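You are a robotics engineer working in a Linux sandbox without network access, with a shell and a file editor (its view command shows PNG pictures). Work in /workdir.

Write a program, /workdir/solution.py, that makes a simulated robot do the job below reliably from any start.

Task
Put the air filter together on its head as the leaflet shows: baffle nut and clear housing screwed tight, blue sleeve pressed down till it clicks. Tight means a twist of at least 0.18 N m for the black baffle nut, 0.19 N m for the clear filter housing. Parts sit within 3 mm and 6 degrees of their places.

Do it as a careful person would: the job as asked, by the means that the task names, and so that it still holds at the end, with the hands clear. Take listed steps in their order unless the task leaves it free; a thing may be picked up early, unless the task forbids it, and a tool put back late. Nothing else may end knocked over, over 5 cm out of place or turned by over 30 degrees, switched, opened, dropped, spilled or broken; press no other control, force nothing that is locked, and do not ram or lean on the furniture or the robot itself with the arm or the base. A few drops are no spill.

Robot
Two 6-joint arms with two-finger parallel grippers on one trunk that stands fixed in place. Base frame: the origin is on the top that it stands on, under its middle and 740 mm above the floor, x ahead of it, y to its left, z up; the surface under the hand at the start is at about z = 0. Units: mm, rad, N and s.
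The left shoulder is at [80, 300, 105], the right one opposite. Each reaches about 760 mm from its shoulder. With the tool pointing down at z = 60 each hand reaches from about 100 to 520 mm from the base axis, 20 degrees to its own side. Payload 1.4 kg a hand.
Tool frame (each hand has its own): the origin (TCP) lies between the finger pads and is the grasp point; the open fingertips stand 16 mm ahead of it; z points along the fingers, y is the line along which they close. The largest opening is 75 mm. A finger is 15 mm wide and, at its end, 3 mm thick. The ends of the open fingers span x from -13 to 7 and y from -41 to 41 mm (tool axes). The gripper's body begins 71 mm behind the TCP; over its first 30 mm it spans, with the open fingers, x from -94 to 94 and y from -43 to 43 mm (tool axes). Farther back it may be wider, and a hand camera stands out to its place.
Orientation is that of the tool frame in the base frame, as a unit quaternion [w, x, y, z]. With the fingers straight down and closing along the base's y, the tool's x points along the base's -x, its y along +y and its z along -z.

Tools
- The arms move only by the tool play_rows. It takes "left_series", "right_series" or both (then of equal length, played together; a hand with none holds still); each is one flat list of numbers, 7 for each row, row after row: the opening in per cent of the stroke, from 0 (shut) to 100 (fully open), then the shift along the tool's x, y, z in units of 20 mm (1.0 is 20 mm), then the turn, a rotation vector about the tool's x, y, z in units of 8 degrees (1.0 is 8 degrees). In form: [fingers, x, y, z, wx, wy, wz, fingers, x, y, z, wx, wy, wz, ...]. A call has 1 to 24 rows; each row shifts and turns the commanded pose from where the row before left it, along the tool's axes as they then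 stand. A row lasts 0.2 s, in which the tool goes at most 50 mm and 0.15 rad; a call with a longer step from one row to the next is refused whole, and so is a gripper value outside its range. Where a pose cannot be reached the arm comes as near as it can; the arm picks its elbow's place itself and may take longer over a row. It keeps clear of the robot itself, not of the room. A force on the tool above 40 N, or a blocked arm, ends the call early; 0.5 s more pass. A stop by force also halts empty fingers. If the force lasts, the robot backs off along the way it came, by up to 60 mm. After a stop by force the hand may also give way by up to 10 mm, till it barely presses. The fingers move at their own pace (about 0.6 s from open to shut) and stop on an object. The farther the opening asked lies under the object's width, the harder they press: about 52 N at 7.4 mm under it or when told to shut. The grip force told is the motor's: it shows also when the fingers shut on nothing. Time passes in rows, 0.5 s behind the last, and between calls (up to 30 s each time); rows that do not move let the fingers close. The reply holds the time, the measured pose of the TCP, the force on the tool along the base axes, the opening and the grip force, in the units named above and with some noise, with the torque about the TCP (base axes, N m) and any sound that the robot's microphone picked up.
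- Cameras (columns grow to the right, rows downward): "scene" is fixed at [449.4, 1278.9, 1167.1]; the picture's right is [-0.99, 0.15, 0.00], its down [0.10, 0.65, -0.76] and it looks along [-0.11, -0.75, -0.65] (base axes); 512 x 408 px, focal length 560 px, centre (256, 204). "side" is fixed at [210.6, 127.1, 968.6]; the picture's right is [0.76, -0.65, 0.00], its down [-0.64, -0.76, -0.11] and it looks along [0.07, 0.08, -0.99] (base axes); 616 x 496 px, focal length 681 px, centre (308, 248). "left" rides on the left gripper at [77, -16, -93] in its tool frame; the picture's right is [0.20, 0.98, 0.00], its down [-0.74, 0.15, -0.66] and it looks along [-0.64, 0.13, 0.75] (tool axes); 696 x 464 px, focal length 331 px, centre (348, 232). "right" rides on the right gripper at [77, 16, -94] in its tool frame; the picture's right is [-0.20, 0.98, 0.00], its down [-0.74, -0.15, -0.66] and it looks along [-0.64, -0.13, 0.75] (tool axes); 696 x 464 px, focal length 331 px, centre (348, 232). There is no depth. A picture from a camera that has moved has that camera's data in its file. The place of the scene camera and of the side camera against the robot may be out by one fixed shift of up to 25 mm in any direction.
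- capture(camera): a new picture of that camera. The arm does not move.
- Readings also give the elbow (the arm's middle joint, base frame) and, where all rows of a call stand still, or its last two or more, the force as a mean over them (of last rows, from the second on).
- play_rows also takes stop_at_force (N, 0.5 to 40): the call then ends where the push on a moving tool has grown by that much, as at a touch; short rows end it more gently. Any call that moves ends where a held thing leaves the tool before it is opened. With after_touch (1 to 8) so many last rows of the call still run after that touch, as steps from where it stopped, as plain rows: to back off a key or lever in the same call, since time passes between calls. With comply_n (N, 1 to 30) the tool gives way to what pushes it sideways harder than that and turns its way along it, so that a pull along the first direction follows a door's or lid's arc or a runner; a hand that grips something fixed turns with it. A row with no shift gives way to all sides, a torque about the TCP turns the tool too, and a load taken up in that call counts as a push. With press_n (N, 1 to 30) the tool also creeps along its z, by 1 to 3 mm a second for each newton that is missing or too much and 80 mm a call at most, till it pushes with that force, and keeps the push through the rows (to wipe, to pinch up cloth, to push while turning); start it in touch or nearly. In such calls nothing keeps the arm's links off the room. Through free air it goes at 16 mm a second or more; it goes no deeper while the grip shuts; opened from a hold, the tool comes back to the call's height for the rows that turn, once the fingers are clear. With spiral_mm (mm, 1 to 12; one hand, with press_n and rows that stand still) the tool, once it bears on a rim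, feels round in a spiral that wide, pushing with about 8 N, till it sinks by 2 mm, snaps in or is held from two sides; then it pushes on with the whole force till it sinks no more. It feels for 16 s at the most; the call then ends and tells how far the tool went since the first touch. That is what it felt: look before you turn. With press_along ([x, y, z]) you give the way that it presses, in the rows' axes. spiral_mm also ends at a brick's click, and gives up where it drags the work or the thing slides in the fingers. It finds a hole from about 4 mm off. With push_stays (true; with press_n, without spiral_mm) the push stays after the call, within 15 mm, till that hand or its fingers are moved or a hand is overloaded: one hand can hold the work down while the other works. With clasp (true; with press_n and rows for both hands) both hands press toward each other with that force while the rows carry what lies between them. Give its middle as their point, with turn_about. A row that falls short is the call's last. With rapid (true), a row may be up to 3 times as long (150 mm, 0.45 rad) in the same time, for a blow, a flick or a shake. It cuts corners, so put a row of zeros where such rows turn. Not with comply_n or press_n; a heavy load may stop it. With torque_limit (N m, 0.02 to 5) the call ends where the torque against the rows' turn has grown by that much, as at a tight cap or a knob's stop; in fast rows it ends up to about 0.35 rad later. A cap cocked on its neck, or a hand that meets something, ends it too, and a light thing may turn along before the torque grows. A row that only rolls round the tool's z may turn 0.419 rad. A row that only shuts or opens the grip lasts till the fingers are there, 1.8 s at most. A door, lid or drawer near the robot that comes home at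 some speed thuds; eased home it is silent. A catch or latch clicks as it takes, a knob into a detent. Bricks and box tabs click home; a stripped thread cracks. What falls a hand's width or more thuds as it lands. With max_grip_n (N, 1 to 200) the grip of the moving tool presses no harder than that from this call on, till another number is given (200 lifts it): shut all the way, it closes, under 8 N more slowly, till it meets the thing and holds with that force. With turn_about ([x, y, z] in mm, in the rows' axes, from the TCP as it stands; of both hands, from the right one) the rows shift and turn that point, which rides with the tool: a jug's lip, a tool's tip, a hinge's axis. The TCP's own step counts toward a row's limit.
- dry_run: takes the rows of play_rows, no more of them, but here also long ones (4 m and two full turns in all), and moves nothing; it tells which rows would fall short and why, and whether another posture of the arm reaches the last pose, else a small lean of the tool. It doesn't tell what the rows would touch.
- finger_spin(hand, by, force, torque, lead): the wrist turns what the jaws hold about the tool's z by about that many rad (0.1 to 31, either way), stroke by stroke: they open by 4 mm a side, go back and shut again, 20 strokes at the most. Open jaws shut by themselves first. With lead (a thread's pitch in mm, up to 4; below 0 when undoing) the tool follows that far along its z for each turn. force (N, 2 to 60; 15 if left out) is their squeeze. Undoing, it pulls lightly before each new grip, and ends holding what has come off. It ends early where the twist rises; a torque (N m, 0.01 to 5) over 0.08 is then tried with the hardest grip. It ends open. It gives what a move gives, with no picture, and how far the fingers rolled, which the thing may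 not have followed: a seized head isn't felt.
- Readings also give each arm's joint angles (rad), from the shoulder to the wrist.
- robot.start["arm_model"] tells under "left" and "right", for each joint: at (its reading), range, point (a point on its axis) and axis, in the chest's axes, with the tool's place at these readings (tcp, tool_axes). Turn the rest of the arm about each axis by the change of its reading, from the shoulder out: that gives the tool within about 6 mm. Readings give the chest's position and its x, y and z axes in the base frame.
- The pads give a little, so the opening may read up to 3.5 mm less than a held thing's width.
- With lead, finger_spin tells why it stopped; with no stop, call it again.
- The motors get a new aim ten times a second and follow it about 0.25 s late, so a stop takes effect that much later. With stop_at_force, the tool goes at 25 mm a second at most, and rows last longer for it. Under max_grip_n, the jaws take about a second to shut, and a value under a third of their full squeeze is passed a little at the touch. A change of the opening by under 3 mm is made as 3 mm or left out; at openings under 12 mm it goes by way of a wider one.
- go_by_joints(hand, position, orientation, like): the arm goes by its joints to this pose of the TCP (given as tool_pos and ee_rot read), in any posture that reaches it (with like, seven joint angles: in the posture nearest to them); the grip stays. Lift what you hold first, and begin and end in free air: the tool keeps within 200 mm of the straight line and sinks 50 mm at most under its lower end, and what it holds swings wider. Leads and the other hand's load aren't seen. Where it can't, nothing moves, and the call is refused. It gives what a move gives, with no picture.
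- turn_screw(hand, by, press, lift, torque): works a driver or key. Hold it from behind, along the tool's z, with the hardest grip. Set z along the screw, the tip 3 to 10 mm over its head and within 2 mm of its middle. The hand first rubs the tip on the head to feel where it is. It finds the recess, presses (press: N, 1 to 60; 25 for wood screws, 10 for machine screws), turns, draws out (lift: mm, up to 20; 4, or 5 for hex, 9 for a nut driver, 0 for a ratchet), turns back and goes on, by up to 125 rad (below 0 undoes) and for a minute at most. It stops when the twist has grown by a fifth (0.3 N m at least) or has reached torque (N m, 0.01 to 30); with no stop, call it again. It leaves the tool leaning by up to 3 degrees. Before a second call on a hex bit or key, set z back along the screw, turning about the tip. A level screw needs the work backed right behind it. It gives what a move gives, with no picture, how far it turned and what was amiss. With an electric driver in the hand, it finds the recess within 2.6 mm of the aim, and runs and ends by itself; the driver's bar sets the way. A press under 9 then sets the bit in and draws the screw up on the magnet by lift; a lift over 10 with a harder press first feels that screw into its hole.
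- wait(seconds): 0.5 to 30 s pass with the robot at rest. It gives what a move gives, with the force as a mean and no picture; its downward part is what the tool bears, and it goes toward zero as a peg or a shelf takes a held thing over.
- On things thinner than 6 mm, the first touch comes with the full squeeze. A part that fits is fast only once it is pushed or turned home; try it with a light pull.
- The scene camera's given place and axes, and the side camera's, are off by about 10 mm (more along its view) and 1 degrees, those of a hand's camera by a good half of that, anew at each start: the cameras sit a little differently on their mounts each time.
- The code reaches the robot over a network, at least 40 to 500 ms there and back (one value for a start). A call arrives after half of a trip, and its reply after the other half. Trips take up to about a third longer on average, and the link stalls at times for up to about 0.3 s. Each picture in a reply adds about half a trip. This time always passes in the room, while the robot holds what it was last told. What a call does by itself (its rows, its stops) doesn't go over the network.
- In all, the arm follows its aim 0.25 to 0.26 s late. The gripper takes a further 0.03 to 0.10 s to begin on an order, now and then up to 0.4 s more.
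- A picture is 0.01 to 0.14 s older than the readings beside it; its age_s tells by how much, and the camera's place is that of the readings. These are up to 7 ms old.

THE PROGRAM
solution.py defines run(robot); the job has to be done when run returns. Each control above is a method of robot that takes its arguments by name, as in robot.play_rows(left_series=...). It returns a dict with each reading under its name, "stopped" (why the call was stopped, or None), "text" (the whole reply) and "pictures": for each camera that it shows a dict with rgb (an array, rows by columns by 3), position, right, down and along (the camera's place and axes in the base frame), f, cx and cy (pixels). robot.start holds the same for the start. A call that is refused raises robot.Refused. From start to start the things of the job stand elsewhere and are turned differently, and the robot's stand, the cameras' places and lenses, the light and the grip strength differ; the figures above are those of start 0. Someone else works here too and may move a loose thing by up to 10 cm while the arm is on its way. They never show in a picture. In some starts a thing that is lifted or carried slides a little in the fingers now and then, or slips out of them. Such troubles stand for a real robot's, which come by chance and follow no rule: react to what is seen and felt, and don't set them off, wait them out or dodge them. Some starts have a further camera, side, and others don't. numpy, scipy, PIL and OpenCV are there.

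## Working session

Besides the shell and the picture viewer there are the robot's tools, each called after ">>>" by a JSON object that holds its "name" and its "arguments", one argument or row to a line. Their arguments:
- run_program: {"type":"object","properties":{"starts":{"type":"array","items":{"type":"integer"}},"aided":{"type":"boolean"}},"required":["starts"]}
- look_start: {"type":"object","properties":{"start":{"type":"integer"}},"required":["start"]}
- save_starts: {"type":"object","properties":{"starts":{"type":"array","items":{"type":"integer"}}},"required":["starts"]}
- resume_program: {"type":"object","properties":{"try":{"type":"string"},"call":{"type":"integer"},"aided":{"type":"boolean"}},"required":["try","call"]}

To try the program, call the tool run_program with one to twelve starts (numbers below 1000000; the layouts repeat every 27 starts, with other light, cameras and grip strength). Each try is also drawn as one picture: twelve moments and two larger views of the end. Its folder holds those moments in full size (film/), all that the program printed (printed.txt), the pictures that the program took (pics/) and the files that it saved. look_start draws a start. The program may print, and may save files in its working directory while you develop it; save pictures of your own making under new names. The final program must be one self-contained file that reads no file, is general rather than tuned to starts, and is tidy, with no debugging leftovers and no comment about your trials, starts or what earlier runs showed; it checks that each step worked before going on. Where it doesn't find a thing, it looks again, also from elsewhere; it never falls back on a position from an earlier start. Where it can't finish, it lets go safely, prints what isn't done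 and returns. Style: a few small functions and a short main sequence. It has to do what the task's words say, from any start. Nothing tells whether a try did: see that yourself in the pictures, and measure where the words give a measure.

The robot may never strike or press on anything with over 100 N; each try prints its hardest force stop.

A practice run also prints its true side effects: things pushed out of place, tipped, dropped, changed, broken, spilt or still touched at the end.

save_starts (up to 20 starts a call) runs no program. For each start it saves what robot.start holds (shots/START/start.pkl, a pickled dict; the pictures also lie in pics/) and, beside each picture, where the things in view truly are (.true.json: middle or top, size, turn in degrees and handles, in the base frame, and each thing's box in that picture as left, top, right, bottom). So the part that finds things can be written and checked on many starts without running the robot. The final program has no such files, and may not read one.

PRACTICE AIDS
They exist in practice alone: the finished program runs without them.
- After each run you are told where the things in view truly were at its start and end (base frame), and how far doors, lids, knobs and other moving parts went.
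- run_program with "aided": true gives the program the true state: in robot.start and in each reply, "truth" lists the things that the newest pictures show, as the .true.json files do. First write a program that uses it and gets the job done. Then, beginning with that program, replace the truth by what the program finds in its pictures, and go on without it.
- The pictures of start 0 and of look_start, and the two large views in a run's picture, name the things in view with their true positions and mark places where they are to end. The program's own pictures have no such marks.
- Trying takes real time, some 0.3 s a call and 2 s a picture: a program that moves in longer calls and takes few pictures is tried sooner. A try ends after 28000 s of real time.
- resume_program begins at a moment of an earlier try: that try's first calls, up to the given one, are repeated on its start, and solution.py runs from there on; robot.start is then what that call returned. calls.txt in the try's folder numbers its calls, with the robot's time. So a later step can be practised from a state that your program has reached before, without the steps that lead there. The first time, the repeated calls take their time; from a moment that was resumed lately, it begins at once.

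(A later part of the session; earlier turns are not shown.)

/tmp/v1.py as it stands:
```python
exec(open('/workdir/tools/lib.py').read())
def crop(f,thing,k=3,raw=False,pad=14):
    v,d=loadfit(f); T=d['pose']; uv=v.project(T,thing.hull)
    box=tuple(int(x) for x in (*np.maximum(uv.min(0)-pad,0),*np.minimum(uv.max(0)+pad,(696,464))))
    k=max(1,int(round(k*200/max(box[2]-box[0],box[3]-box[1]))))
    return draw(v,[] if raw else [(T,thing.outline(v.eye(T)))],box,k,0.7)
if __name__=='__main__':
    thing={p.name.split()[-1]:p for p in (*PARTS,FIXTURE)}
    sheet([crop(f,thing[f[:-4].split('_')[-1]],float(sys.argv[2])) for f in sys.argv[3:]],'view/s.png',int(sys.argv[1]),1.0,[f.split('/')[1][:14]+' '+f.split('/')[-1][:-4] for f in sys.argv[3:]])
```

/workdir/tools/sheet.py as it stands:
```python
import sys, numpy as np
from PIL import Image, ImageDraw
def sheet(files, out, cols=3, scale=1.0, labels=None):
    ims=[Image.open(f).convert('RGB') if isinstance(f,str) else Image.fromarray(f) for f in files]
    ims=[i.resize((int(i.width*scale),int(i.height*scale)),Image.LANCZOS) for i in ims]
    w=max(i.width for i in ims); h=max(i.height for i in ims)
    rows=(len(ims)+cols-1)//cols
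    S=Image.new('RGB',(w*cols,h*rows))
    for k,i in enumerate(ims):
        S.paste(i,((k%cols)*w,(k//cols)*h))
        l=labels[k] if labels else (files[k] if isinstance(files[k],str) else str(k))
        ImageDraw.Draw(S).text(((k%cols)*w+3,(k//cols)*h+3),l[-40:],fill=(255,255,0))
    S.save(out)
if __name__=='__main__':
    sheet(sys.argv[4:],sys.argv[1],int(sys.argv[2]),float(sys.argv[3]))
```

>>> {"name": "run_program", "arguments": {
  "starts": [216,217,220,224,228,231]
}}

```text
start 216: the program ran to its end; ended at 583 s after 312 calls; force stops 0; side effects: none; picture: runs/020_start216/film.png
truly, at the start (base frame, mm): white swirl ring middle [380.0, 115.0, 5.0], turned 38.0 degrees; bronze filter element middle [316.0, 58.0, 16.0], turned -77.0 degrees; black baffle nut middle [367.0, 257.0, 6.0], turned -124.0 degrees; clear filter housing middle [206.0, -4.0, 23.0], turned 88.0 degrees; blue guard sleeve middle [154.0, 212.0, 31.0], turned 130.0 degrees; filter leaflet middle [473.0, -27.0, 133.0], turned -140.0 degrees; green pane middle [666.0, 571.0, 21.0], turned -135.0 degrees
truly, at the end (base frame, mm): white swirl ring middle [252.0, 122.0, 71.0], turned 35.0 degrees; bronze filter element middle [252.0, 122.0, 92.0], turned -92.0 degrees; black baffle nut middle [252.0, 122.0, 114.0], turned 50.0 degrees; clear filter housing middle [252.0, 122.0, 106.0], turned 58.0 degrees; blue guard sleeve middle [252.0, 122.0, 87.0], turned 103.0 degrees; filter leaflet middle [473.0, -27.0, 133.0], turned -140.0 degrees

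start 217: the program ran to its end; ended at 306 s after 275 calls; force stops 0; side effects: none; picture: runs/020_start217/film.png
truly, at the start (base frame, mm): white swirl ring middle [243.0, -1.0, 5.0], turned -14.0 degrees; bronze filter element middle [287.0, 235.0, 16.0], turned 0.0 degrees; black baffle nut middle [392.0, 68.0, 6.0], turned 62.0 degrees; clear filter housing middle [379.0, -158.0, 23.0], turned 74.0 degrees; blue guard sleeve middle [115.0, 80.0, 31.0], turned -169.0 degrees; filter leaflet middle [567.0, -15.0, 133.0], turned -84.0 degrees
truly, at the end (base frame, mm): white swirl ring middle [175.0, 56.0, 5.0], turned -10.0 degrees; bronze filter element middle [287.0, 235.0, 16.0], turned 0.0 degrees; black baffle nut middle [392.0, 68.0, 6.0], turned 62.0 degrees; clear filter housing middle [379.0, -158.0, 23.0], turned 74.0 degrees; blue guard sleeve middle [115.0, 80.0, 31.0], turned -169.0 degrees; filter leaflet middle [567.0, -15.0, 133.0], turned -84.0 degrees
swirl ring: it has been moved
swirl ring: it is no longer in sight
swirl ring: it has been moved
swirl ring: it has been moved
swirl ring: it has been moved
swirl ring: it has been moved
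swirl ring: it has been moved
swirl ring: it has been moved
swirl ring: it has been moved
swirl ring: it has been moved
swirl ring: it has been moved
swirl ring: it has been moved
swirl ring: it has been moved
swirl ring: it has been moved
swirl ring: it has been moved
swirl ring: it has been moved
swirl ring: it has been moved
swirl ring: it has been moved
swirl ring: it has been moved
swirl ring: it has been moved
swirl ring: it has been moved
swirl ring: it has been moved
swirl ring: it has been moved
swirl ring: it has been moved
swirl ring: it has been moved
swirl ring: it has been moved
swirl ring: it has been moved
swirl ring: it has been moved
swirl ring: it has been moved
Giving up, as the swirl ring could not be mounted. Not done: swirl ring, filter element, baffle nut, filter housing, guard sleeve

start 220: the program ran to its end; ended at 580 s after 322 calls; force stops 0; side effects: none; picture: runs/020_start220/film.png
truly, at the start (base frame, mm): white swirl ring middle [198.0, 98.0, 5.0], turned 122.0 degrees; bronze filter element middle [430.0, 59.0, 16.0], turned -104.0 degrees; black baffle nut middle [555.0, 453.0, 6.0], turned -112.0 degrees; clear filter housing middle [194.0, -35.0, 23.0], turned -14.0 degrees; blue guard sleeve middle [247.0, 217.0, 31.0], turned 134.0 degrees; filter leaflet middle [584.0, -23.0, 133.0], turned -133.0 degrees
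truly, at the end (base frame, mm): white swirl ring middle [358.0, 158.0, 71.0], turned 153.0 degrees; bronze filter element middle [358.0, 158.0, 92.0], turned -95.0 degrees; black baffle nut middle [359.0, 158.0, 114.0], turned 48.0 degrees; clear filter housing middle [359.0, 158.0, 106.0], turned 105.0 degrees; blue guard sleeve middle [359.0, 158.0, 87.0], turned 108.0 degrees; filter leaflet middle [584.0, -23.0, 133.0], turned -133.0 degrees
baffle nut: it has been moved
baffle nut: it stands elsewhere

start 224: the program ran to its end; ended at 656 s after 370 calls; force stops 0; side effects: none; picture: runs/020_start224/film.png
truly, at the start (base frame, mm): white swirl ring middle [449.0, 278.0, 5.0], turned 40.0 degrees; bronze filter element middle [182.0, 130.0, 16.0], turned 97.0 degrees; black baffle nut middle [316.0, 223.0, 6.0], turned 167.0 degrees; clear filter housing middle [269.0, -77.0, 23.0], turned -132.0 degrees; blue guard sleeve middle [427.0, 201.0, 31.0], turned -48.0 degrees; filter leaflet middle [498.0, -155.0, 133.0], turned -131.0 degrees; green pane middle [701.0, 536.0, 21.0], turned -135.0 degrees
truly, at the end (base frame, mm): white swirl ring middle [287.0, 87.0, 71.0], turned -37.0 degrees; bronze filter element middle [288.0, 87.0, 92.0], turned 113.0 degrees; black baffle nut middle [288.0, 87.0, 114.0], turned 85.0 degrees; clear filter housing middle [269.0, -77.0, 23.0], turned -132.0 degrees; blue guard sleeve middle [427.0, 201.0, 31.0], turned -48.0 degrees; filter leaflet middle [498.0, -155.0, 133.0], turned -131.0 degrees
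baffle nut: it has been moved
baffle nut: it stands elsewhere
filter housing: it is no longer in sight
filter housing: it is no longer in sight
filter housing: it is no longer in sight
filter housing: it is no longer in sight
filter housing: it is no longer in sight
filter housing: it is no longer in sight
filter housing: it is no longer in sight
filter housing: it is no longer in sight
filter housing: it stands elsewhere
filter housing: it stands elsewhere
filter housing: it stands elsewhere
filter housing: it stands elsewhere
filter housing: it is no longer in sight
filter housing: it is no longer in sight
filter housing: it stands elsewhere
filter housing: it stands elsewhere
filter housing: it is no longer in sight
filter housing: it is no longer in sight
Giving up, as the filter housing could not be mounted. Not done: filter housing, guard sleeve

start 228: the program ran to its end; ended at 716 s after 417 calls; force stops 1, the hardest at 40 N; side effects: none; picture: runs/020_start228/film.png
truly, at the start (base frame, mm): white swirl ring middle [427.0, 79.0, 5.0], turned 45.0 degrees; bronze filter element middle [187.0, -44.0, 16.0], turned 16.0 degrees; black baffle nut middle [457.0, 290.0, 6.0], turned -15.0 degrees; clear filter housing middle [318.0, 55.0, 23.0], turned 79.0 degrees; blue guard sleeve middle [271.0, 349.0, 31.0], turned 51.0 degrees; filter leaflet middle [532.0, -71.0, 133.0], turned -133.0 degrees
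truly, at the end (base frame, mm): white swirl ring middle [358.0, 157.0, 71.0], turned 43.0 degrees; bronze filter element middle [358.0, 158.0, 92.0], turned -173.0 degrees; black baffle nut middle [359.0, 158.0, 114.0], turned 152.0 degrees; clear filter housing middle [359.0, 158.0, 106.0], turned 44.0 degrees; blue guard sleeve middle [359.0, 158.0, 87.0], turned -12.0 degrees; filter leaflet middle [532.0, -71.0, 133.0], turned -133.0 degrees
filter element: it slipped out of the fingers
filter element: it is nowhere to be seen
filter housing: it stands elsewhere
filter housing: it stands elsewhere
filter housing: it is no longer in sight

start 231: the program ran to its end; ended at 586 s after 323 calls; force stops 0; side effects: none; picture: runs/020_start231/film.png
truly, at the start (base frame, mm): white swirl ring middle [254.0, 362.0, 5.0], turned -96.0 degrees; bronze filter element middle [448.0, 362.0, 16.0], turned -130.0 degrees; black baffle nut middle [402.0, 283.0, 6.0], turned 66.0 degrees; clear filter housing middle [154.0, 76.0, 23.0], turned 128.0 degrees; blue guard sleeve middle [368.0, 429.0, 31.0], turned 152.0 degrees; filter leaflet middle [535.0, 28.0, 133.0], turned -127.0 degrees
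truly, at the end (base frame, mm): white swirl ring middle [323.0, 193.0, 71.0], turned -147.0 degrees; bronze filter element middle [323.0, 193.0, 92.0], turned -171.0 degrees; black baffle nut middle [323.0, 193.0, 114.0], turned -118.0 degrees; clear filter housing middle [323.0, 193.0, 106.0], turned 70.0 degrees; blue guard sleeve middle [323.0, 193.0, 87.0], turned 101.0 degrees; filter leaflet middle [535.0, 28.0, 133.0], turned -127.0 degrees
```

```bash
cd /workdir; W=150 tools/lg runs/020_start217 | head -40 | cut -c1-150; d=runs/020_start217/fits; f=$(ls $d/*ring.jpg | sed -n '4,7p'); python3 tools/sheet.py view/s.png 2 0.5 $f
```

```text
runs/020_start217
CHECKPOINT survey call 25
PLAN swirl ring -3.3 left tilt 15 
#26 t=52 l p1 max_grip_n=60 [292.6 164.4 179.9] F 1.1 -0.5 0.1 M 0.02 0.0 -0.01 op 51.0 0.1 
travel left [0.98 0.15 1.75 0.98 1.55 -0.06] 4 short 0
#27 t=55 l p12 [243.1 25.2 101.1] F 0.8 -0.8 2.7 M 0.05 0.04 -0.04 op 51.0 0.1 
 sight swirl ring 0.70 [256.66 -0.41 0.97] 1.0
 m ring share 0.86 [0.09 -0. 0.68 -0.16 -0.1 0.02] chi 0
 at swirl ring [256.29 0.29 5.]
#29 t=57 l p4 [252.4 8.4 45.4] F -0.2 0.5 2.3 M 0.03 0.02 -0.01 op 51.0 0.1 
 m ring share 0.11 [-0.48 -0.47 0.01 -0.03 0.02 -0.] chi 0
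way out [48.89 48.81 48.73] [28.89 28.81 28.73]
#31 t=59 l p4 [242.8 25. 121.6] F 0.7 1.2 -2.5 M -0.03 -0.03 -0.02 op 51.0 0.1 
TROUBLE swirl ring it has been moved
PLAN swirl ring -3.3 left tilt 15 
#32 t=60 l p1 max_grip_n=60 [242.8 25. 121.7] F 0.9 0.2 -1.6 M -0.02 0.01 -0.01 op 51.0 0.0 
travel left [0.99 0.16 1.73 0.99 1.56 -0.06] 2 short 0
#33 t=61 l p1 [244. 21.8 103.7] F -2.1 2.3 -0.7 M 0.01 0.02 0.05 op 51.0 0.1 
 sight swirl ring 0.00 1.0
TROUBLE swirl ring it is no longer in sight
travel left [0.73 0.03 1.65 1.25 1.66 -0.14] 4 short 0
#35 t=64 l p5 [286.5 123.2 156.1] F -1.8 1.0 -0.3 M -0.01 -0.04 0.02 op 51.0 0.0 
 m head share 0.80 [-0.69 -2.46 0.44 -0.37 0.18 0.12] chi 1
INSPECT swirl ring 0.30 [0.37 -0.25 65.8 0.18 0.22 -0.] colour 0.04
travel left [0.88 0.12 1.5 1.38 1.44 -0.] 2 short 0
#37 t=66 l p3 [229.1 61.3 173.6] F -3.1 4.2 -3.0 M 0.0 -0.07 -0.01 op 51.0 0.0 
 sight swirl ring 0.73 [188.12 58.85 -4.22] 1.0
 m ring share 0.89 [-0.41 1.23 -0.23 0.06 0.01 0.01] chi 0
 at swirl ring [187.71 59.85 5.]
PLAN swirl ring -3.4 left tilt 7 
#39 t=68 l p1 max_grip_n=60 [229.1 61.2 173.9] F -1.8 2.4 -1.4 M -0.03 -0.04 -0.03 op 51.0 0.1 
travel left [1.06 0.01 1.88 1.13 1.62 0.43] 2 short 0
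#40 t=69 l p3 [177.2 65.1 103.7] F 1.8 -2.7 1.4 M 0.03 0.03 -0.04 op 51.0 0.1 
 sight swirl ring 0.70 [189.67 58.68 -0.21] 1.0
 m ring share 0.79 [0.21 0.05 -0.09 0.02 0.02 -0.] chi 0
 at swirl ring [189.99 58.62 5.]
#42 t=71 l p4 [186.4 61. 48.2] F -1.2 -1.5 1.8 M 0.03 0.05 0.07 op 51.0 0.0 
#43 t=72 l p1 [187.2 61.8 46.] F -1.7 2.2 -0.6 M 0.03 -0.01 0.02 op 51.0 0.1 
 m ring share 0.25 [-2.46 -0.99 -0.44 -0.01 0.21 -0.01] chi 2
way out [44.85 47.15 47.7] [24.85 27.15 27.7]
```

View /workdir/view/s.png

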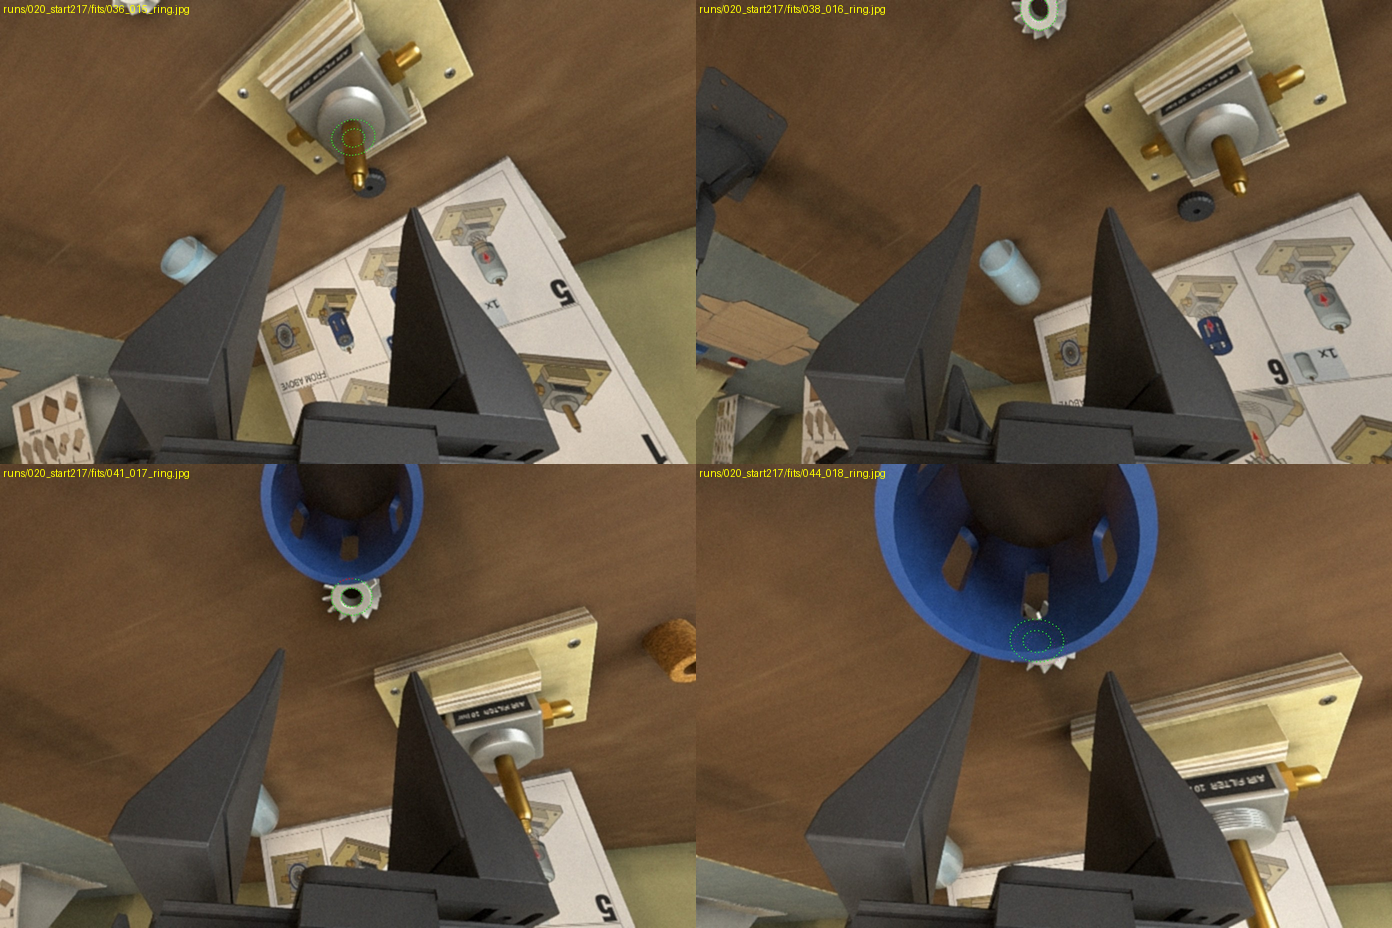

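```bash
cd /workdir; W=150 tools/lg runs/020_start224 "done_nut" | grep -v "^#\|^travel" | head -44 | cut -c1-150; d=runs/020_start224; grep -n "sight filter housing" $d/log.txt | sed -n 6,7p >/dev/null; ls $d/pics | tail -32 | grep png | tr '\n' ' '
```

```text
runs/020_start224
CHECKPOINT done_nut call 189
PLAN filter housing -5.0 left tilt -45 [[0. 0. 1.]
 [285.48 406.54 0.]]
 sight filter housing 0.12 [228.98 -48.21 24.77] 0.0
TROUBLE filter housing it is no longer in sight
 m head share 0.75 [0.35 0.17 0.49 -0.11 0.02 0.07] chi 1
INSPECT filter housing 0.23 [0.2 -0.07 52.23 0.06 0.19 -0.] colour 0.00
 sight filter housing 0.46 [240.69 -59.24 26.82] 0.0
 sight filter housing 0.43 [302.12 -115.42 25.8] 0.0
 sight filter housing 0.58 [294.6 -111.14 26.84] 0.0
 sight filter housing 0.54 [296.1 -109.11 25.63] 0.0
 sight filter housing 0.19 [222.91 -73.81 28.14] 0.0
 sight filter housing 0.00 0.0
 sight filter housing 0.02 [254.7 595.56 23.74] 0.0
 sight filter housing 0.62 [295.95 -107.94 23.21] 0.0
 m housing share 0.84 [0.07 0.02 0.24 0.05 -0. -0.] chi 0
 at filter housing [258.52 -74.52 23.4]
PLAN filter housing -5.1 left tilt -45 [[0. 0. 1.]
 [481.28 338.2 0.]]
 sight filter housing 0.12 [232.15 -50.69 24.24] 0.0
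TROUBLE filter housing it is no longer in sight
 m head share 0.81 [0.12 0.3 0.18 -0.05 0.04 0.05] chi 0
INSPECT filter housing 0.19 [-0.4 -0.02 52.9 0.05 0.2 -0.] colour 0.00
 sight filter housing 0.64 [294.46 -110.15 25.74] 0.0
 m housing share 0.87 [-2.2 -0.01 0.12 0. 0.38 0.12] chi 1
 at filter housing [256.32 -75.06 23.4]
PLAN filter housing -5.1 left tilt -45 [[0. 0. 1.]
 [400.82 384.84 0.]]
 sight filter housing 0.13 [232.18 -50.09 23.93] 0.0
TROUBLE filter housing it is no longer in sight
 m head share 0.73 [1.49 0.53 0.11 -0.05 -0.1 0.23] chi 1
INSPECT filter housing 0.23 [0.41 -0.11 52.11 0.09 -0.08 0.] colour 0.00
 sight filter housing 0.59 [294.63 -109.84 25.19] 0.0
 sight filter housing 0.47 [302.3 -114. 25.71] 0.0
 sight filter housing 0.58 [293.78 -110.48 25.98] 0.0
 sight filter housing 0.58 [294.61 -111.38 26.03] 0.0
 sight filter housing 0.42 [301.09 -115.27 27.62] 0.0
 sight filter housing 0.00 0.0
 sight filter housing 0.04 [84.7 606.55 24.17] 0.0
 sight filter housing 0.08 [15.39 485.76 1.17] 1.0
 sight filter housing 0.00 [709.86 363.74 -0.31] 1.0
 sight filter housing 0.10 [-38.74 386.04 22.36] 0.0
 sight filter housing 0.00 [664.18 432.28 5.12] 1.0
377_left.png 379_left.png 382_left.png 385_left.png 387_left.png 389_left.png 392_left.png 395_left.png 398_left.png 400_left.png 402_left.png 404_left.png 407_left.png 410_left.png 412_left.png 414_left.png 
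```

```bash
cd /workdir; d=runs/020_start224; sed -n '/done_nut/,$p' $d/log.txt | grep "^#" | head -4 | cut -c1-100;  sed -n '/done_nut/,$p' $d/log.txt | grep "^travel" | head -2; ls $d/pics | grep png | sed -n '34,44p' | tr '\n' ' '; f=$(ls $d/pics/*png | awk -F/ '{n=$4+0; if(n>=205) print}' | head -6); python3 tools/sheet.py view/s.png 3 0.7 $f
```

```text
#190 t=389 l play_r1 max_grip_n=60 [244.2 106.6 197.9]  F 0.1 1.5 -0.9 M -0.02 0.0 -0.02 op 64.8 0.0
#191 t=392 l play_r14  [207.  -31.2  90.3]  F 0.1 -0.5 2.0 M 0.05 0.06 0.0 op 64.8 0.0  
#193 t=396 l play_r9  [236.   98.8 186.6]  F 0.9 -1.4 1.9 M -0.06 0.01 -0.03 op 64.8 0.0  
#195 t=398 l play_r6  [247.3 -49.9 170.9]  F -3.8 4.0 -3.3 M -0.03 -0.05 -0.05 op 64.8 0.0  
travel left [ 1.28 -0.09  2.2   0.33  1.95  0.41] 4 short 0
travel left [ 1.01 -0.18  1.77  1.19  1.89  0.21] 4 short 0
117_left.png 121_left.png 123_left.png 125_left.png 131_left.png 133_left.png 137_left.png 149_left.png 156_left.png 224_left.png 227_left.png 
```

View /workdir/view/s.png

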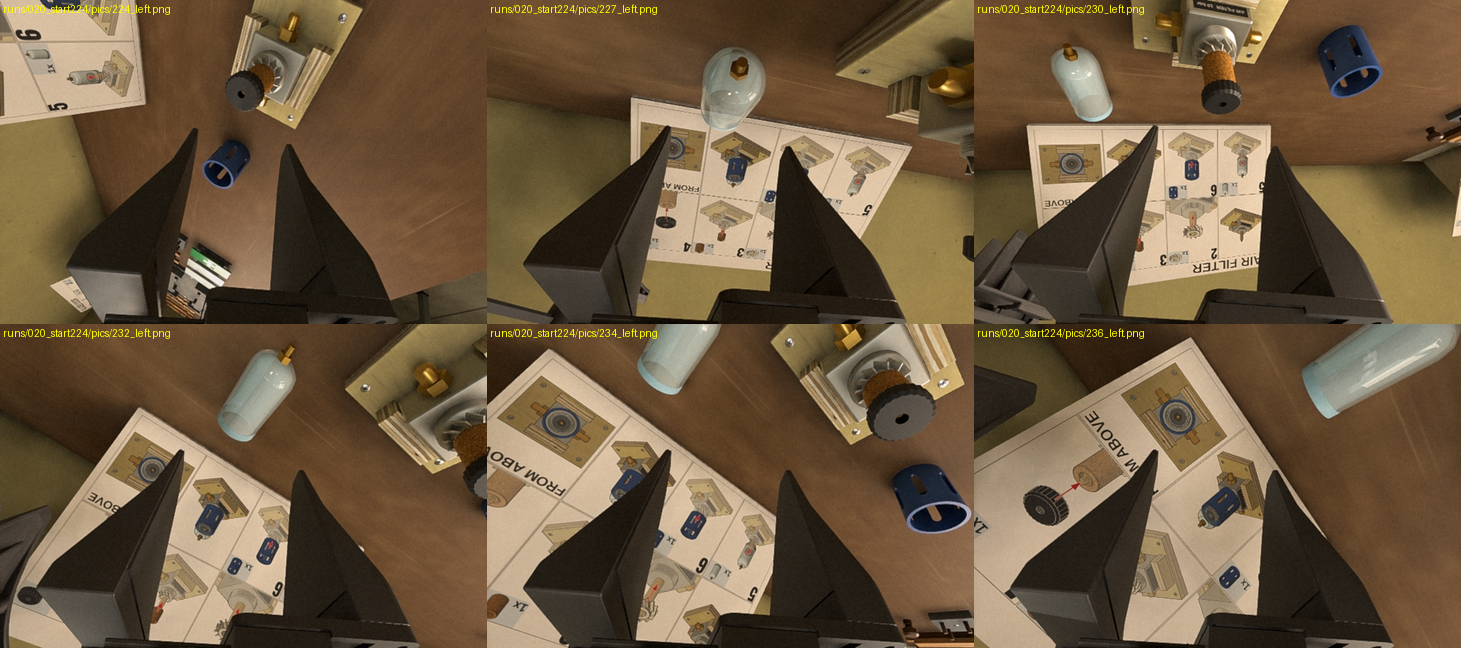

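```bash
cd /workdir; W=190 tools/lg runs/020_start228 "done_ring" | sed '/done_element/q' | grep -v "^travel" | awk '/slipped/{p=1} {a[NR]=$0} END{for(i=1;i<=NR;i++) if(a[i]~/slipped/) s=i; for(i=s-8;i<=NR;i++) print a[i]}' | grep -v "^#.*p[0-9]* \[.*0.[01] $" | head -70; grep -n "force" runs/020_start228/log.txt | cut -c1-260
```

```text
 m element share 0.77 [0.09 -1.54 1.62 -0.52 -0. -0.02] chi 3
#64 t=89 l p1 max_grip_n=45 [188.1 -41.9 26.9] F -0.9 1.7 0.2 M -0.04 -0.02 0.01 op 25.2 41.5 
#65 t=90 l p1 [188.3 -41.8 35.8] F -0.5 -0.2 -2.4 M -0.04 -0.02 0.02 op 25.2 41.2 
#66 t=91 l p4 [179.7 -24.4 111.4] F 0.4 -0.5 -2.8 M -0.05 -0.02 0.04 op 9.8 0.0 stopped in row 4 (left hand): the held thing left the tool; the commanded pose is now the measured one {'stopp
TROUBLE filter element it slipped out of the fingers
#67 t=93 l p7 [313.7 148.6 171.6] F 3.1 -3.0 1.4 M -0.08 -0.01 0.04 op 0.0 28.5 
 m head share 0.80 [-0.29 0.43 -0.2 -0.12 0.12 0.22] chi 1
INSPECT filter element 0.26 [-0.6 -0.43 114.78 0.62 -1.03 0.] colour 0.00
#69 t=96 l p7 [142.7 44.4 169.4] F -1.3 3.2 -1.8 M -0.02 -0.02 0.03 op 0.0 28.3 
 sight filter element 0.73 [197.25 -17.17 12.36] 0.0
 m element share 0.80 [-0.09 0.49 -1.45 2.33 -0.04 -0.01] chi 0
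 at filter element [211.04 -10.97 13.]
PLAN filter element -3.9 left tilt -77 
#71 t=98 l p1 max_grip_n=60 [141.5 44.6 168.9] F 0.5 -0.3 0.2 M -0.02 -0.02 -0.02 op 43.5 0.0 
 sight filter element 0.79 [194.93 -15.18 14.58] 0.0
 m element share 0.89 [-1.12 -0. -0.16 0.05 -0.02 -0.2] chi 1
 at filter element [209.37 -8.9 13.]
#74 t=102 l p4 [221.7 -6.4 49.6] F 1.5 -1.9 1.8 M 0.01 0.02 0.02 op 43.5 0.2 
 m element share 0.89 [-1.28 -0.45 -1.22 0.02 0.1 -0.21] chi 2
 m element share 0.81 [-0.1 -0.39 -1.04 -0.01 0.15 -0.04] chi 1
#80 t=107 l p1 max_grip_n=45 [214.5 -6. 20.9] F 1.6 0.2 2.6 M -0.01 0.04 0.01 op 25.2 41.4 
#81 t=108 l p1 [214.5 -7.4 29.] F 0.2 0.7 -2.6 M -0.04 -0.01 -0.01 op 25.2 41.2 
#82 t=109 l p4 [231.1 0.5 104.5] F -0.9 -0.6 -2.7 M -0.02 0.0 0.04 op 25.2 41.3 
 m element share 0.93 [0.23 0.15 -0.22 -0.08 0.09 -0.] chi 0
#84 t=115 l p24 [324.3 123.5 143.1] F -2.8 -0.4 -0.3 M 0.06 -0.04 -0.05 op 25.2 41.6 
#85 t=118 l p14 [361.6 163.8 146.8] rel [-1.5 -0. 123.7] F 1.4 2.3 0.0 M 0.04 0.0 -0.03 op 25.2 41.1 
 m element share 0.92 [-0.02 0.02 -0.06 0.01 -0.01 0.] chi 0
 m head share 0.36 [-1.4 0.97 -0.38 0.18 0.16 -0.11] chi 1
align miss [-1.06 1.13 4.65 -0.45 -0.68 -0.31]
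#87 t=119 l p1 [363.5 165.1 141.4] rel [0.2 -0.4 118.3] F -3.0 -3.5 0.1 M 0.07 0.02 -0.04 op 25.2 41.5 
#88 t=120 l p1 [363.5 166.2 141.5] rel [1.1 0.3 118.4] F 2.3 2.3 -1.9 M 0.09 0.0 -0.02 op 25.2 40.9 
#89 t=121 l p1 [362.6 164.8 142.] rel [-0.4 -0.2 118.9] F 1.0 0.3 -2.1 M 0.02 0.04 -0.01 op 25.2 41.2 
 m element share 0.93 [0. -0.01 -0.02 0. -0.01 0.] chi 0
 m head share 0.34 [-1.27 0.56 -0.21 0.01 0.03 -0.12] chi 1
align miss [-0.43 0.19 -0.07 -0.18 0.07 -0.01]
CHECKPOINT over_element call 90
#91 t=126 l p19 press_n=4 [364.4 165.1 127.4] rel [0.3 -2.2 104.8] F -1.8 0.0 5.5 M 0.01 0.08 -0.02 op 25.2 41.8 
#92 t=129 l p13 press_n=4 [364.2 165. 127.3] rel [0. -2.2 104.8] F -1.1 -0.3 5.2 M 0.03 0.1 -0.06 op 25.2 40.7 
#93 t=130 l p1 max_grip_n=60 [363.9 164.8 119.2] F 0.6 1.6 -0.1 M -0.06 0.03 0.0 op 44.2 0.1 
way out [-18.92 28.85 27.66] [9.76 10.3 9.71]
#95 t=133 l p4 [358.3 235.4 141.6] F -2.8 -1.8 0.2 M -0.09 -0.03 0.02 op 44.2 0.2 
 m head share 0.78 [-1.24 0.79 -1.41 0.25 0.07 -0.25] chi 1
INSPECT filter element 0.35 [-0.16 0.4 84.63 0.13 0.69 0.] colour 0.44
 sight filter element 0.00 1.0
 sight filter element 0.01 [372.42 51.69 -0.68] 1.0
 sight filter element 0.33 [543.59 151.9 -0.95] 1.0
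 sight filter element 0.00 1.0
 sight filter element 0.02 [479.7 -379.42 1.45] 1.0
 sight filter element 0.00 1.0
 sight filter element 0.00 1.0
 sight filter element 0.00 1.0
 sight filter element 0.08 [33.91 348.59 12.99] 0.0
 sight filter element 0.00 1.0
 sight filter element 0.00 1.0
 sight filter element 0.11 [-52.09 330.3 15.59] 0.0
#121 t=165 l p4 [334.7 460.1 182.1] F -2.8 -1.9 -2.5 M -0.04 0.06 -0.02 op 44.2 0.2 
 sight filter element 0.00 1.0
 sight filter element 0.00 1.0
TROUBLE filter element it is nowhere to be seen
#125 t=170 l p10 [357.8 232.4 148.3] F 3.4 2.7 -0.4 M 0.06 -0.04 0.03 op 44.2 0.2 
 m head share 0.80 [-1.17 0.31 -0.8 0.19 0.13 -0.09] chi 1
INSPECT filter element 0.43 [0.4 -0.45 81. 0.41 -0.65 0.] colour 0.44
STROKE 0.0 240.00000000000003
#127 t=171 l p1 max_grip_n=60 [358. 232.3 148.7] F 3.0 2.6 0.1 M 0.05 0.03 -0.02 op 44.2 0.1 
way out [4.09 4.09 25.19] [8.68 8.68 8.53]
#129 t=175 l p4 [363.5 155.2 119.8] F -1.4 0.4 0.1 M 0.01 0.02 0.0 op 44.2 0.2 
 m head share 0.67 [-0.48 -0.28 -1.42 -0.01 0.26 0.12] chi 2
#132 t=177 l p1 [362.6 156. 108.4] F -1.8 0.8 -0.2 M 0.03 0.01 -0.02 op 44.2 0.2 
#133 t=178 l p1 max_grip_n=45 [363. 155.8 108.6] F -0.2 -0.8 0.6 M 0.01 0.03 -0.02 op 25.1 41.2 
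#134 t=180 l p6 [363.9 155.8 150.9] rel [0.5 -0.5 123.4] F -3.9 0.9 -2.1 M -0.05 0.0 0.01 op 25.1 41.0 
516:#327 t=544 l play_r2 press_n=5 spiral_mm=4 [354.1 160.9 114.6] rel [ 1.8 -2.2 59.1] F -12.6 3.5 4.7 M -0.13 0.09 0.05 op 45.4 40.6 stopped in row 2 (left hand): the force on the tool passed its limit at 40 N (the readings are from after the  {'the left too
```

```bash
cd /workdir; d=runs/020_start228; python3 /tmp/v1.py 3 2 $(ls $d/fits/{096,126}*element.pkl) $(ls $d/fits/*element.pkl | tail -1); grep -h "INSPECT" runs/020*/log.txt runs/019*/log.txt| sed -E 's/ +/ /g' | sort -k2,3 -s| cut -c9-80; grep -h -B1 -A4 "spiral" runs/020*/log.txt | sed -E 's/ +/ /g; s/\[ /[/g; s/ \]/]/g; s/play_r/p/; s/t=[0-9]+ l //; s/M .*(op|stopped)[^{]*//; s/the left tool went since the first touch//' | grep -v "way out\|max_grip"| cut -c1-140 | head -80
```

```text
baffle nut 0.77 [ -0.09 0.31 113.19 -0.19 -0. -0. ] colour 0.41
baffle nut 0.81 [ -0.17 -0.19 108.97 -0.64 -0.36 0. ] colour 0.83
baffle nut 0.62 [ 0.03 0.12 113.47 0.13 -0.05 -0. ] colour 0.46
baffle nut 0.80 [ -0.53 -0.19 110.17 -0. -0.98 0. ] colour 0.58
baffle nut 0.71 [ -0.03 0.2 113.55 -0.1 -0.37 -0. ] colour 0.78
baffle nut 0.78 [ -0.65 0.09 109.44 -0.82 -1.36 0. ] colour 0.65
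baffle nut 0.71 [ 0.06 -0.04 113.15 0.31 -0.24 0. ] colour 0.75
baffle nut 0.80 [ -0.68 -0.02 110.04 -0.02 -1.45 -0. ] colour 0.50
baffle nut 0.85 [ -0.05 0.27 114.77 0.12 0.44 0. ] colour 0.82
baffle nut 0.84 [ -0.28 -0.41 109.22 -0.04 -0.95 -0. ] colour 0.60
baffle nut 0.63 [ -0.06 0.37 113.42 -0.09 0.04 -0. ] colour 0.50
baffle nut 0.84 [ -0.82 0. 110.11 -0.1 -1.17 -0. ] colour 0.50
filter element 0.77 [ 0.01 -0.24 75.52 -1.31 0.1 0. ] colour 0.60
filter element 0.75 [-0.17 -0.2 76.03 -0.91 -0.35 0. ] colour 0.55
filter element 0.87 [ 0.28 -0.48 75.27 -0.99 0.77 -0. ] colour 0.79
filter element 0.26 [ -0.6 -0.43 114.78 0.62 -1.03 0. ] colour 0.00
filter element 0.35 [-0.16 0.4 84.63 0.13 0.69 0. ] colour 0.44
filter element 0.43 [ 0.4 -0.45 81. 0.41 -0.65 0. ] colour 0.44
filter element 0.88 [ 0.77 0.45 75.34 -0.37 0.26 0. ] colour 0.59
filter element 0.79 [ 0.43 -0.33 75.69 -0.47 0.66 0. ] colour 0.74
filter element 0.83 [ 0.59 -0.75 75.53 -0.83 -0.37 -0. ] colour 0.39
filter housing 0.71 [-0.62 -0.24 59.78 -0.22 -0.54 -0. ] colour 0.46
filter housing 0.73 [-0.21 0.08 55.51 -0.18 0.46 0. ] colour 0.12
filter housing 0.75 [-0.14 -0.15 60.94 -0.46 0.03 0. ] colour 0.31
filter housing 0.66 [-0.04 0.25 56.35 -0.23 0.04 0. ] colour 0.04
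filter housing 0.23 [ 0.2 -0.07 52.23 0.06 0.19 -0. ] colour 0.00
filter housing 0.19 [-0.4 -0.02 52.9 0.05 0.2 -0. ] colour 0.00
filter housing 0.23 [ 0.41 -0.11 52.11 0.09 -0.08 0. ] colour 0.00
filter housing 0.27 [ 0.59 -0.07 52.46 -0.04 -0.27 -0. ] colour 0.00
filter housing 0.26 [-0.36 -0.5 52.71 -0.7 0.15 -0. ] colour 0.00
filter housing 0.21 [-0.19 -0.07 52.32 -0.03 0.23 0. ] colour 0.01
filter housing 0.19 [ 0.28 -0.08 52.6 0.09 -0.52 -0. ] colour 0.00
filter housing 0.22 [ 0.18 -0.19 52.35 -0.26 0.12 0. ] colour 0.00
filter housing 0.26 [ 0.47 0. 52.24 -0.04 -0.28 0. ] colour 0.00
filter housing 0.24 [ 0.02 0.07 52.81 0.16 -0.29 -0. ] colour 0.00
filter housing 0.24 [-0.24 0.02 52.96 -0.01 -0.12 -0. ] colour 0.00
filter housing 0.17 [-0.09 -0.5 51.74 0.02 0.18 0. ] colour 0.00
filter housing 0.14 [-0.2 0.09 55.72 0.06 -0.13 -0. ] colour 0.46
filter housing 0.75 [-0.21 0.38 60.92 -0.24 -0.17 -0. ] colour 0.36
filter housing 0.72 [ 0.06 0.18 55.15 -0.04 0.15 0. ] colour 0.16
filter housing 0.80 [-0.61 -0. 60.73 0.17 -0.22 0. ] colour 0.46
filter housing 0.71 [-0.2 -0.22 56.25 -0.05 0.18 -0. ] colour 0.15
filter housing 0.56 [-0.56 0.14 60.64 -1.05 -0.53 0. ] colour 0.23
filter housing 0.72 [ 0.96 0.24 56.19 -0.18 0.19 -0. ] colour 0.40
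guard sleeve 0.80 [ 0.11 0.07 57.17 -0.49 -0.04 -0. ] colour 0.65
guard sleeve 0.82 [ 0.29 0.01 56.49 -0.64 -0.55 0. ] colour 0.62
guard sleeve 0.82 [ 0.16 0.15 57.9 -0.28 -0.02 0. ] colour 0.63
guard sleeve 0.80 [-0.16 0.17 56.58 -0.31 -0.08 -0. ] colour 0.49
guard sleeve 0.87 [ 0.33 0. 57.76 -0.36 -0.02 0. ] colour 0.58
guard sleeve 0.78 [-0.14 0.12 56.61 -0.53 -0.08 -0. ] colour 0.35
guard sleeve 0.25 [ 0.11 0.17 66.13 0.25 -0.23 -0. ] colour 0.02
guard sleeve 0.82 [-0.26 0.19 58.22 -0.1 -0.15 -0. ] colour 0.68
guard sleeve 0.89 [-0.11 -0.19 56.53 -0.21 -0.1 0. ] colour 0.32
guard sleeve 0.84 [-0.28 0.91 57.22 -0.65 -0.2 -0. ] colour 0.47
swirl ring 0.73 [-0.28 0.01 64.56 0.18 0.15 -0. ] colour 0.18
swirl ring 0.30 [ 0.37 -0.25 65.8 0.18 0.22 -0. ] colour 0.04
swirl ring 0.71 [ 0.23 0.11 65.49 0.23 0.39 0. ] colour 0.19
swirl ring 0.80 [ 0.27 0.04 64.85 -0.02 0.18 0. ] colour 0.38
swirl ring 0.80 [-0.17 0.04 65.85 0.08 -0.09 -0. ] colour 0.16
swirl ring 0.27 [ 0.07 -0.13 67.54 0.02 0.08 -0. ] colour 0.03
swirl ring 0.73 [ 0.42 0.22 66.04 -0.03 0.33 0. ] colour 0.31
swirl ring 0.74 [-0.04 -0.13 65.94 0.57 -0.11 -0. ] colour 0.01
#107 p4 press_n=4 [248. 126. 131.3] rel [0.3 0.2 113.] F -0.1 -1.0 5.0 
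#108 p2 press_n=5 spiral_mm=4 [246.9 124. 127.7] rel [-1.8 0.2 109.3] F 3.6 1.0 11.4 {'': [0.0, -0.1, -2.8]}
#109 p9 press_n=3 [248.3 125.3 127.3] rel [-0.8 0.4 109.] F -2.3 0.1 2.8 
#110 p3 press_n=5 [248.7 125.3 127.8] rel [-0.6 0.1 109.5] F -5.8 5.2 -9.3 
--
#219 p5 press_n=4 [245.9 127.4 122.3] rel [-0.1 -3.5 64.6] F -3.2 1.9 6.4 
#220 p2 press_n=5 spiral_mm=4 [243.2 129.1 116.7] rel [-0.2 -2.9 59.4] F -2.6 1.8 6.1 
#221 p3 press_n=4 [242.8 128.8 116.2] rel [-0.7 -3. 59.] F -1.2 1.7 7.2 
#222 p9 press_n=3 [247.6 129.7 117.] rel [-4.6 -2.5 59.6] F -0.3 -0.8 1.9 
#223 p3 press_n=5 [248.3 130.8 118.1] rel [-2.3 -1.6 60.5] F 2.2 -5.6 -11.7 
--
#105 p4 press_n=4 [362.9 162.7 132.] rel [0.1 -0.7 113.1] F 0.7 -0.4 4.3 
#106 p2 press_n=5 spiral_mm=4 [363.7 164.2 128.8] rel [1.4 -0.6 110.] F -6.2 2.0 9.5 {'': [0.2, 0.1, -2.3]}
#107 p2 press_n=4 [363.7 163.9 129.1] rel [1.2 -0.7 110.3] F -6.2 2.1 6.1 
#108 p9 press_n=3 [365.2 165.5 128.4] rel [0.2 -0.2 109.6] F -0.7 -0.8 6.5 
#109 p3 press_n=5 [365.7 165.6 129.8] rel [0.6 -0.3 111.] F -6.3 -0.3 -9.5 
--
#230 p6 press_n=4 [363.1 164.3 124.9] rel [1.4 -2.3 66.4] F -2.2 1.0 5.3 
#231 p2 press_n=5 spiral_mm=4 [359.9 165.3 119.4] rel [1.3 -3.5 61.6] F -0.2 -0.1 1.6 
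#232 p4 press_n=4 [360. 165.2 119.1] rel [1.5 -4. 61.4] F -4.4 1.9 -0.2 
#233 p9 press_n=3 [363.5 166.7 117.8] rel [-4. -3.4 59.8] F 2.0 2.0 4.1 
#234 p3 press_n=5 [363.8 167.2 119.1] rel [-2.5 -2.2 60.9] F 3.5 -4.9 -9.2 
--
#118 p3 press_n=4 [277.9 89.1 131.9] rel [0.1 -0.3 112.8] F 2.3 -2.3 6.0 
#119 p2 press_n=5 spiral_mm=4 [278.6 90.4 128.8] rel [1.1 -0.5 109.8] F -3.2 1.2 5.8 {'': [0.1, 0.1, -2.3]}
#120 p2 press_n=4 [278.6 90.5 128.7] rel [1.1 -0.5 109.6] F -0.1 -2.7 11.8 
#121 p9 press_n=3 [279. 90.5 128.4] rel [-0.7 -0.1 109.4] F -2.7 2.0 5.8 
#122 p3 press_n=5 [278.9 90.7 130.] rel [-0.5 0.3 110.9] F -3.2 0.9 -11.7 
--
#166 p3 press_n=4 [361.1 158.2 130.4] rel [0.1 -0.6 112.6] F 3.4 -1.3 6.8 
#167 p2 press_n=5 spiral_mm=4 [361.2 157.7 127.5] rel [-0.5 -0.9 109.6] F -3.2 3.9 3.8 {'': [0.2, 0.1, -2.2]}
#168 p2 press_n=4 [361.1 157.7 127.3] rel [-0.5 -0.8 109.4] F -0.9 2.2 8.8 
#169 p9 press_n=3 [362.3 158.8 126.8] rel [-0.7 -0.5 108.9] F -4.9 1.8 4.5 
#170 p3 press_n=5 [362.8 158.8 128.] rel [-0.4 -0.6 110.2] F -6.6 2.1 -9.9 
--
#326 p5 press_n=4 [356.6 159.4 119.7] rel [1.8 -3.3 63.9] F -7.7 2.9 6.9 
#327 p2 press_n=5 spiral_mm=4 [354.1 160.9 114.6] rel [1.8 -2.2 59.1] F -12.6 3.5 4.7 
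#328 p3 press_n=4 [354. 160.9 114.3] rel [1.9 -2.3 58.9] F -10.1 2.4 7.0 
#329 p9 press_n=3 [358.3 163.8 114.1] rel [-3.9 -2.9 58.5] F 0.9 -3.1 2.4 
#330 p3 press_n=5 [358.6 165. 115.4] rel [-2.2 -1.4 59.6] F 4.4 -3.0 -6.3 
--
#121 p4 press_n=4 [307.9 191.2 131.8] rel [0.2 -1. 113.2] F 3.3 -1.5 7.7 
#122 p2 press_n=5 spiral_mm=4 [308.4 192.9 128.8] rel [1.5 -0.5 110.2] F -4.6 -1.3 3.7 {'': [0.0, 0.2, -2.6]}
#123 p2 press_n=4 [308.2 192.9 128.5] rel [1.4 -0.3 109.9] F 1.7 -3.9 13.2 
#124 p9 press_n=3 [307.6 192.3 129.] rel [0.3 -0.4 110.4] F 2.6 -3.0 6.7 
#125 p3 press_n=5 [307.5 192.4 130.] rel [0.2 -0.1 111.4] F -5.3 1.1 -14.0 
--
#215 p5 press_n=4 [303.7 194. 120.6] rel [1.3 -3.6 63.6] F -3.1 0.7 7.1 
#216 p2 press_n=5 spiral_mm=4 [301.5 194. 114.1] rel [1.1 -6.1 58.] F -5.3 1.2 2.6 
#217 p2 press_n=4 [301.5 193.6 112.2] rel [0.7 -6.7 56.1] F -20.8 9.2 12.2 
#218 p9 press_n=3 [304.6 195.4 117.2] rel [-5.8 -5.1 60.9] F 3.1 -1.2 -0.3 
#219 p3 press_n=5 [304.7 196.2 118.1] rel [-4.4 -3.9 61.5] F 8.1 -5.2 -7.3 
```

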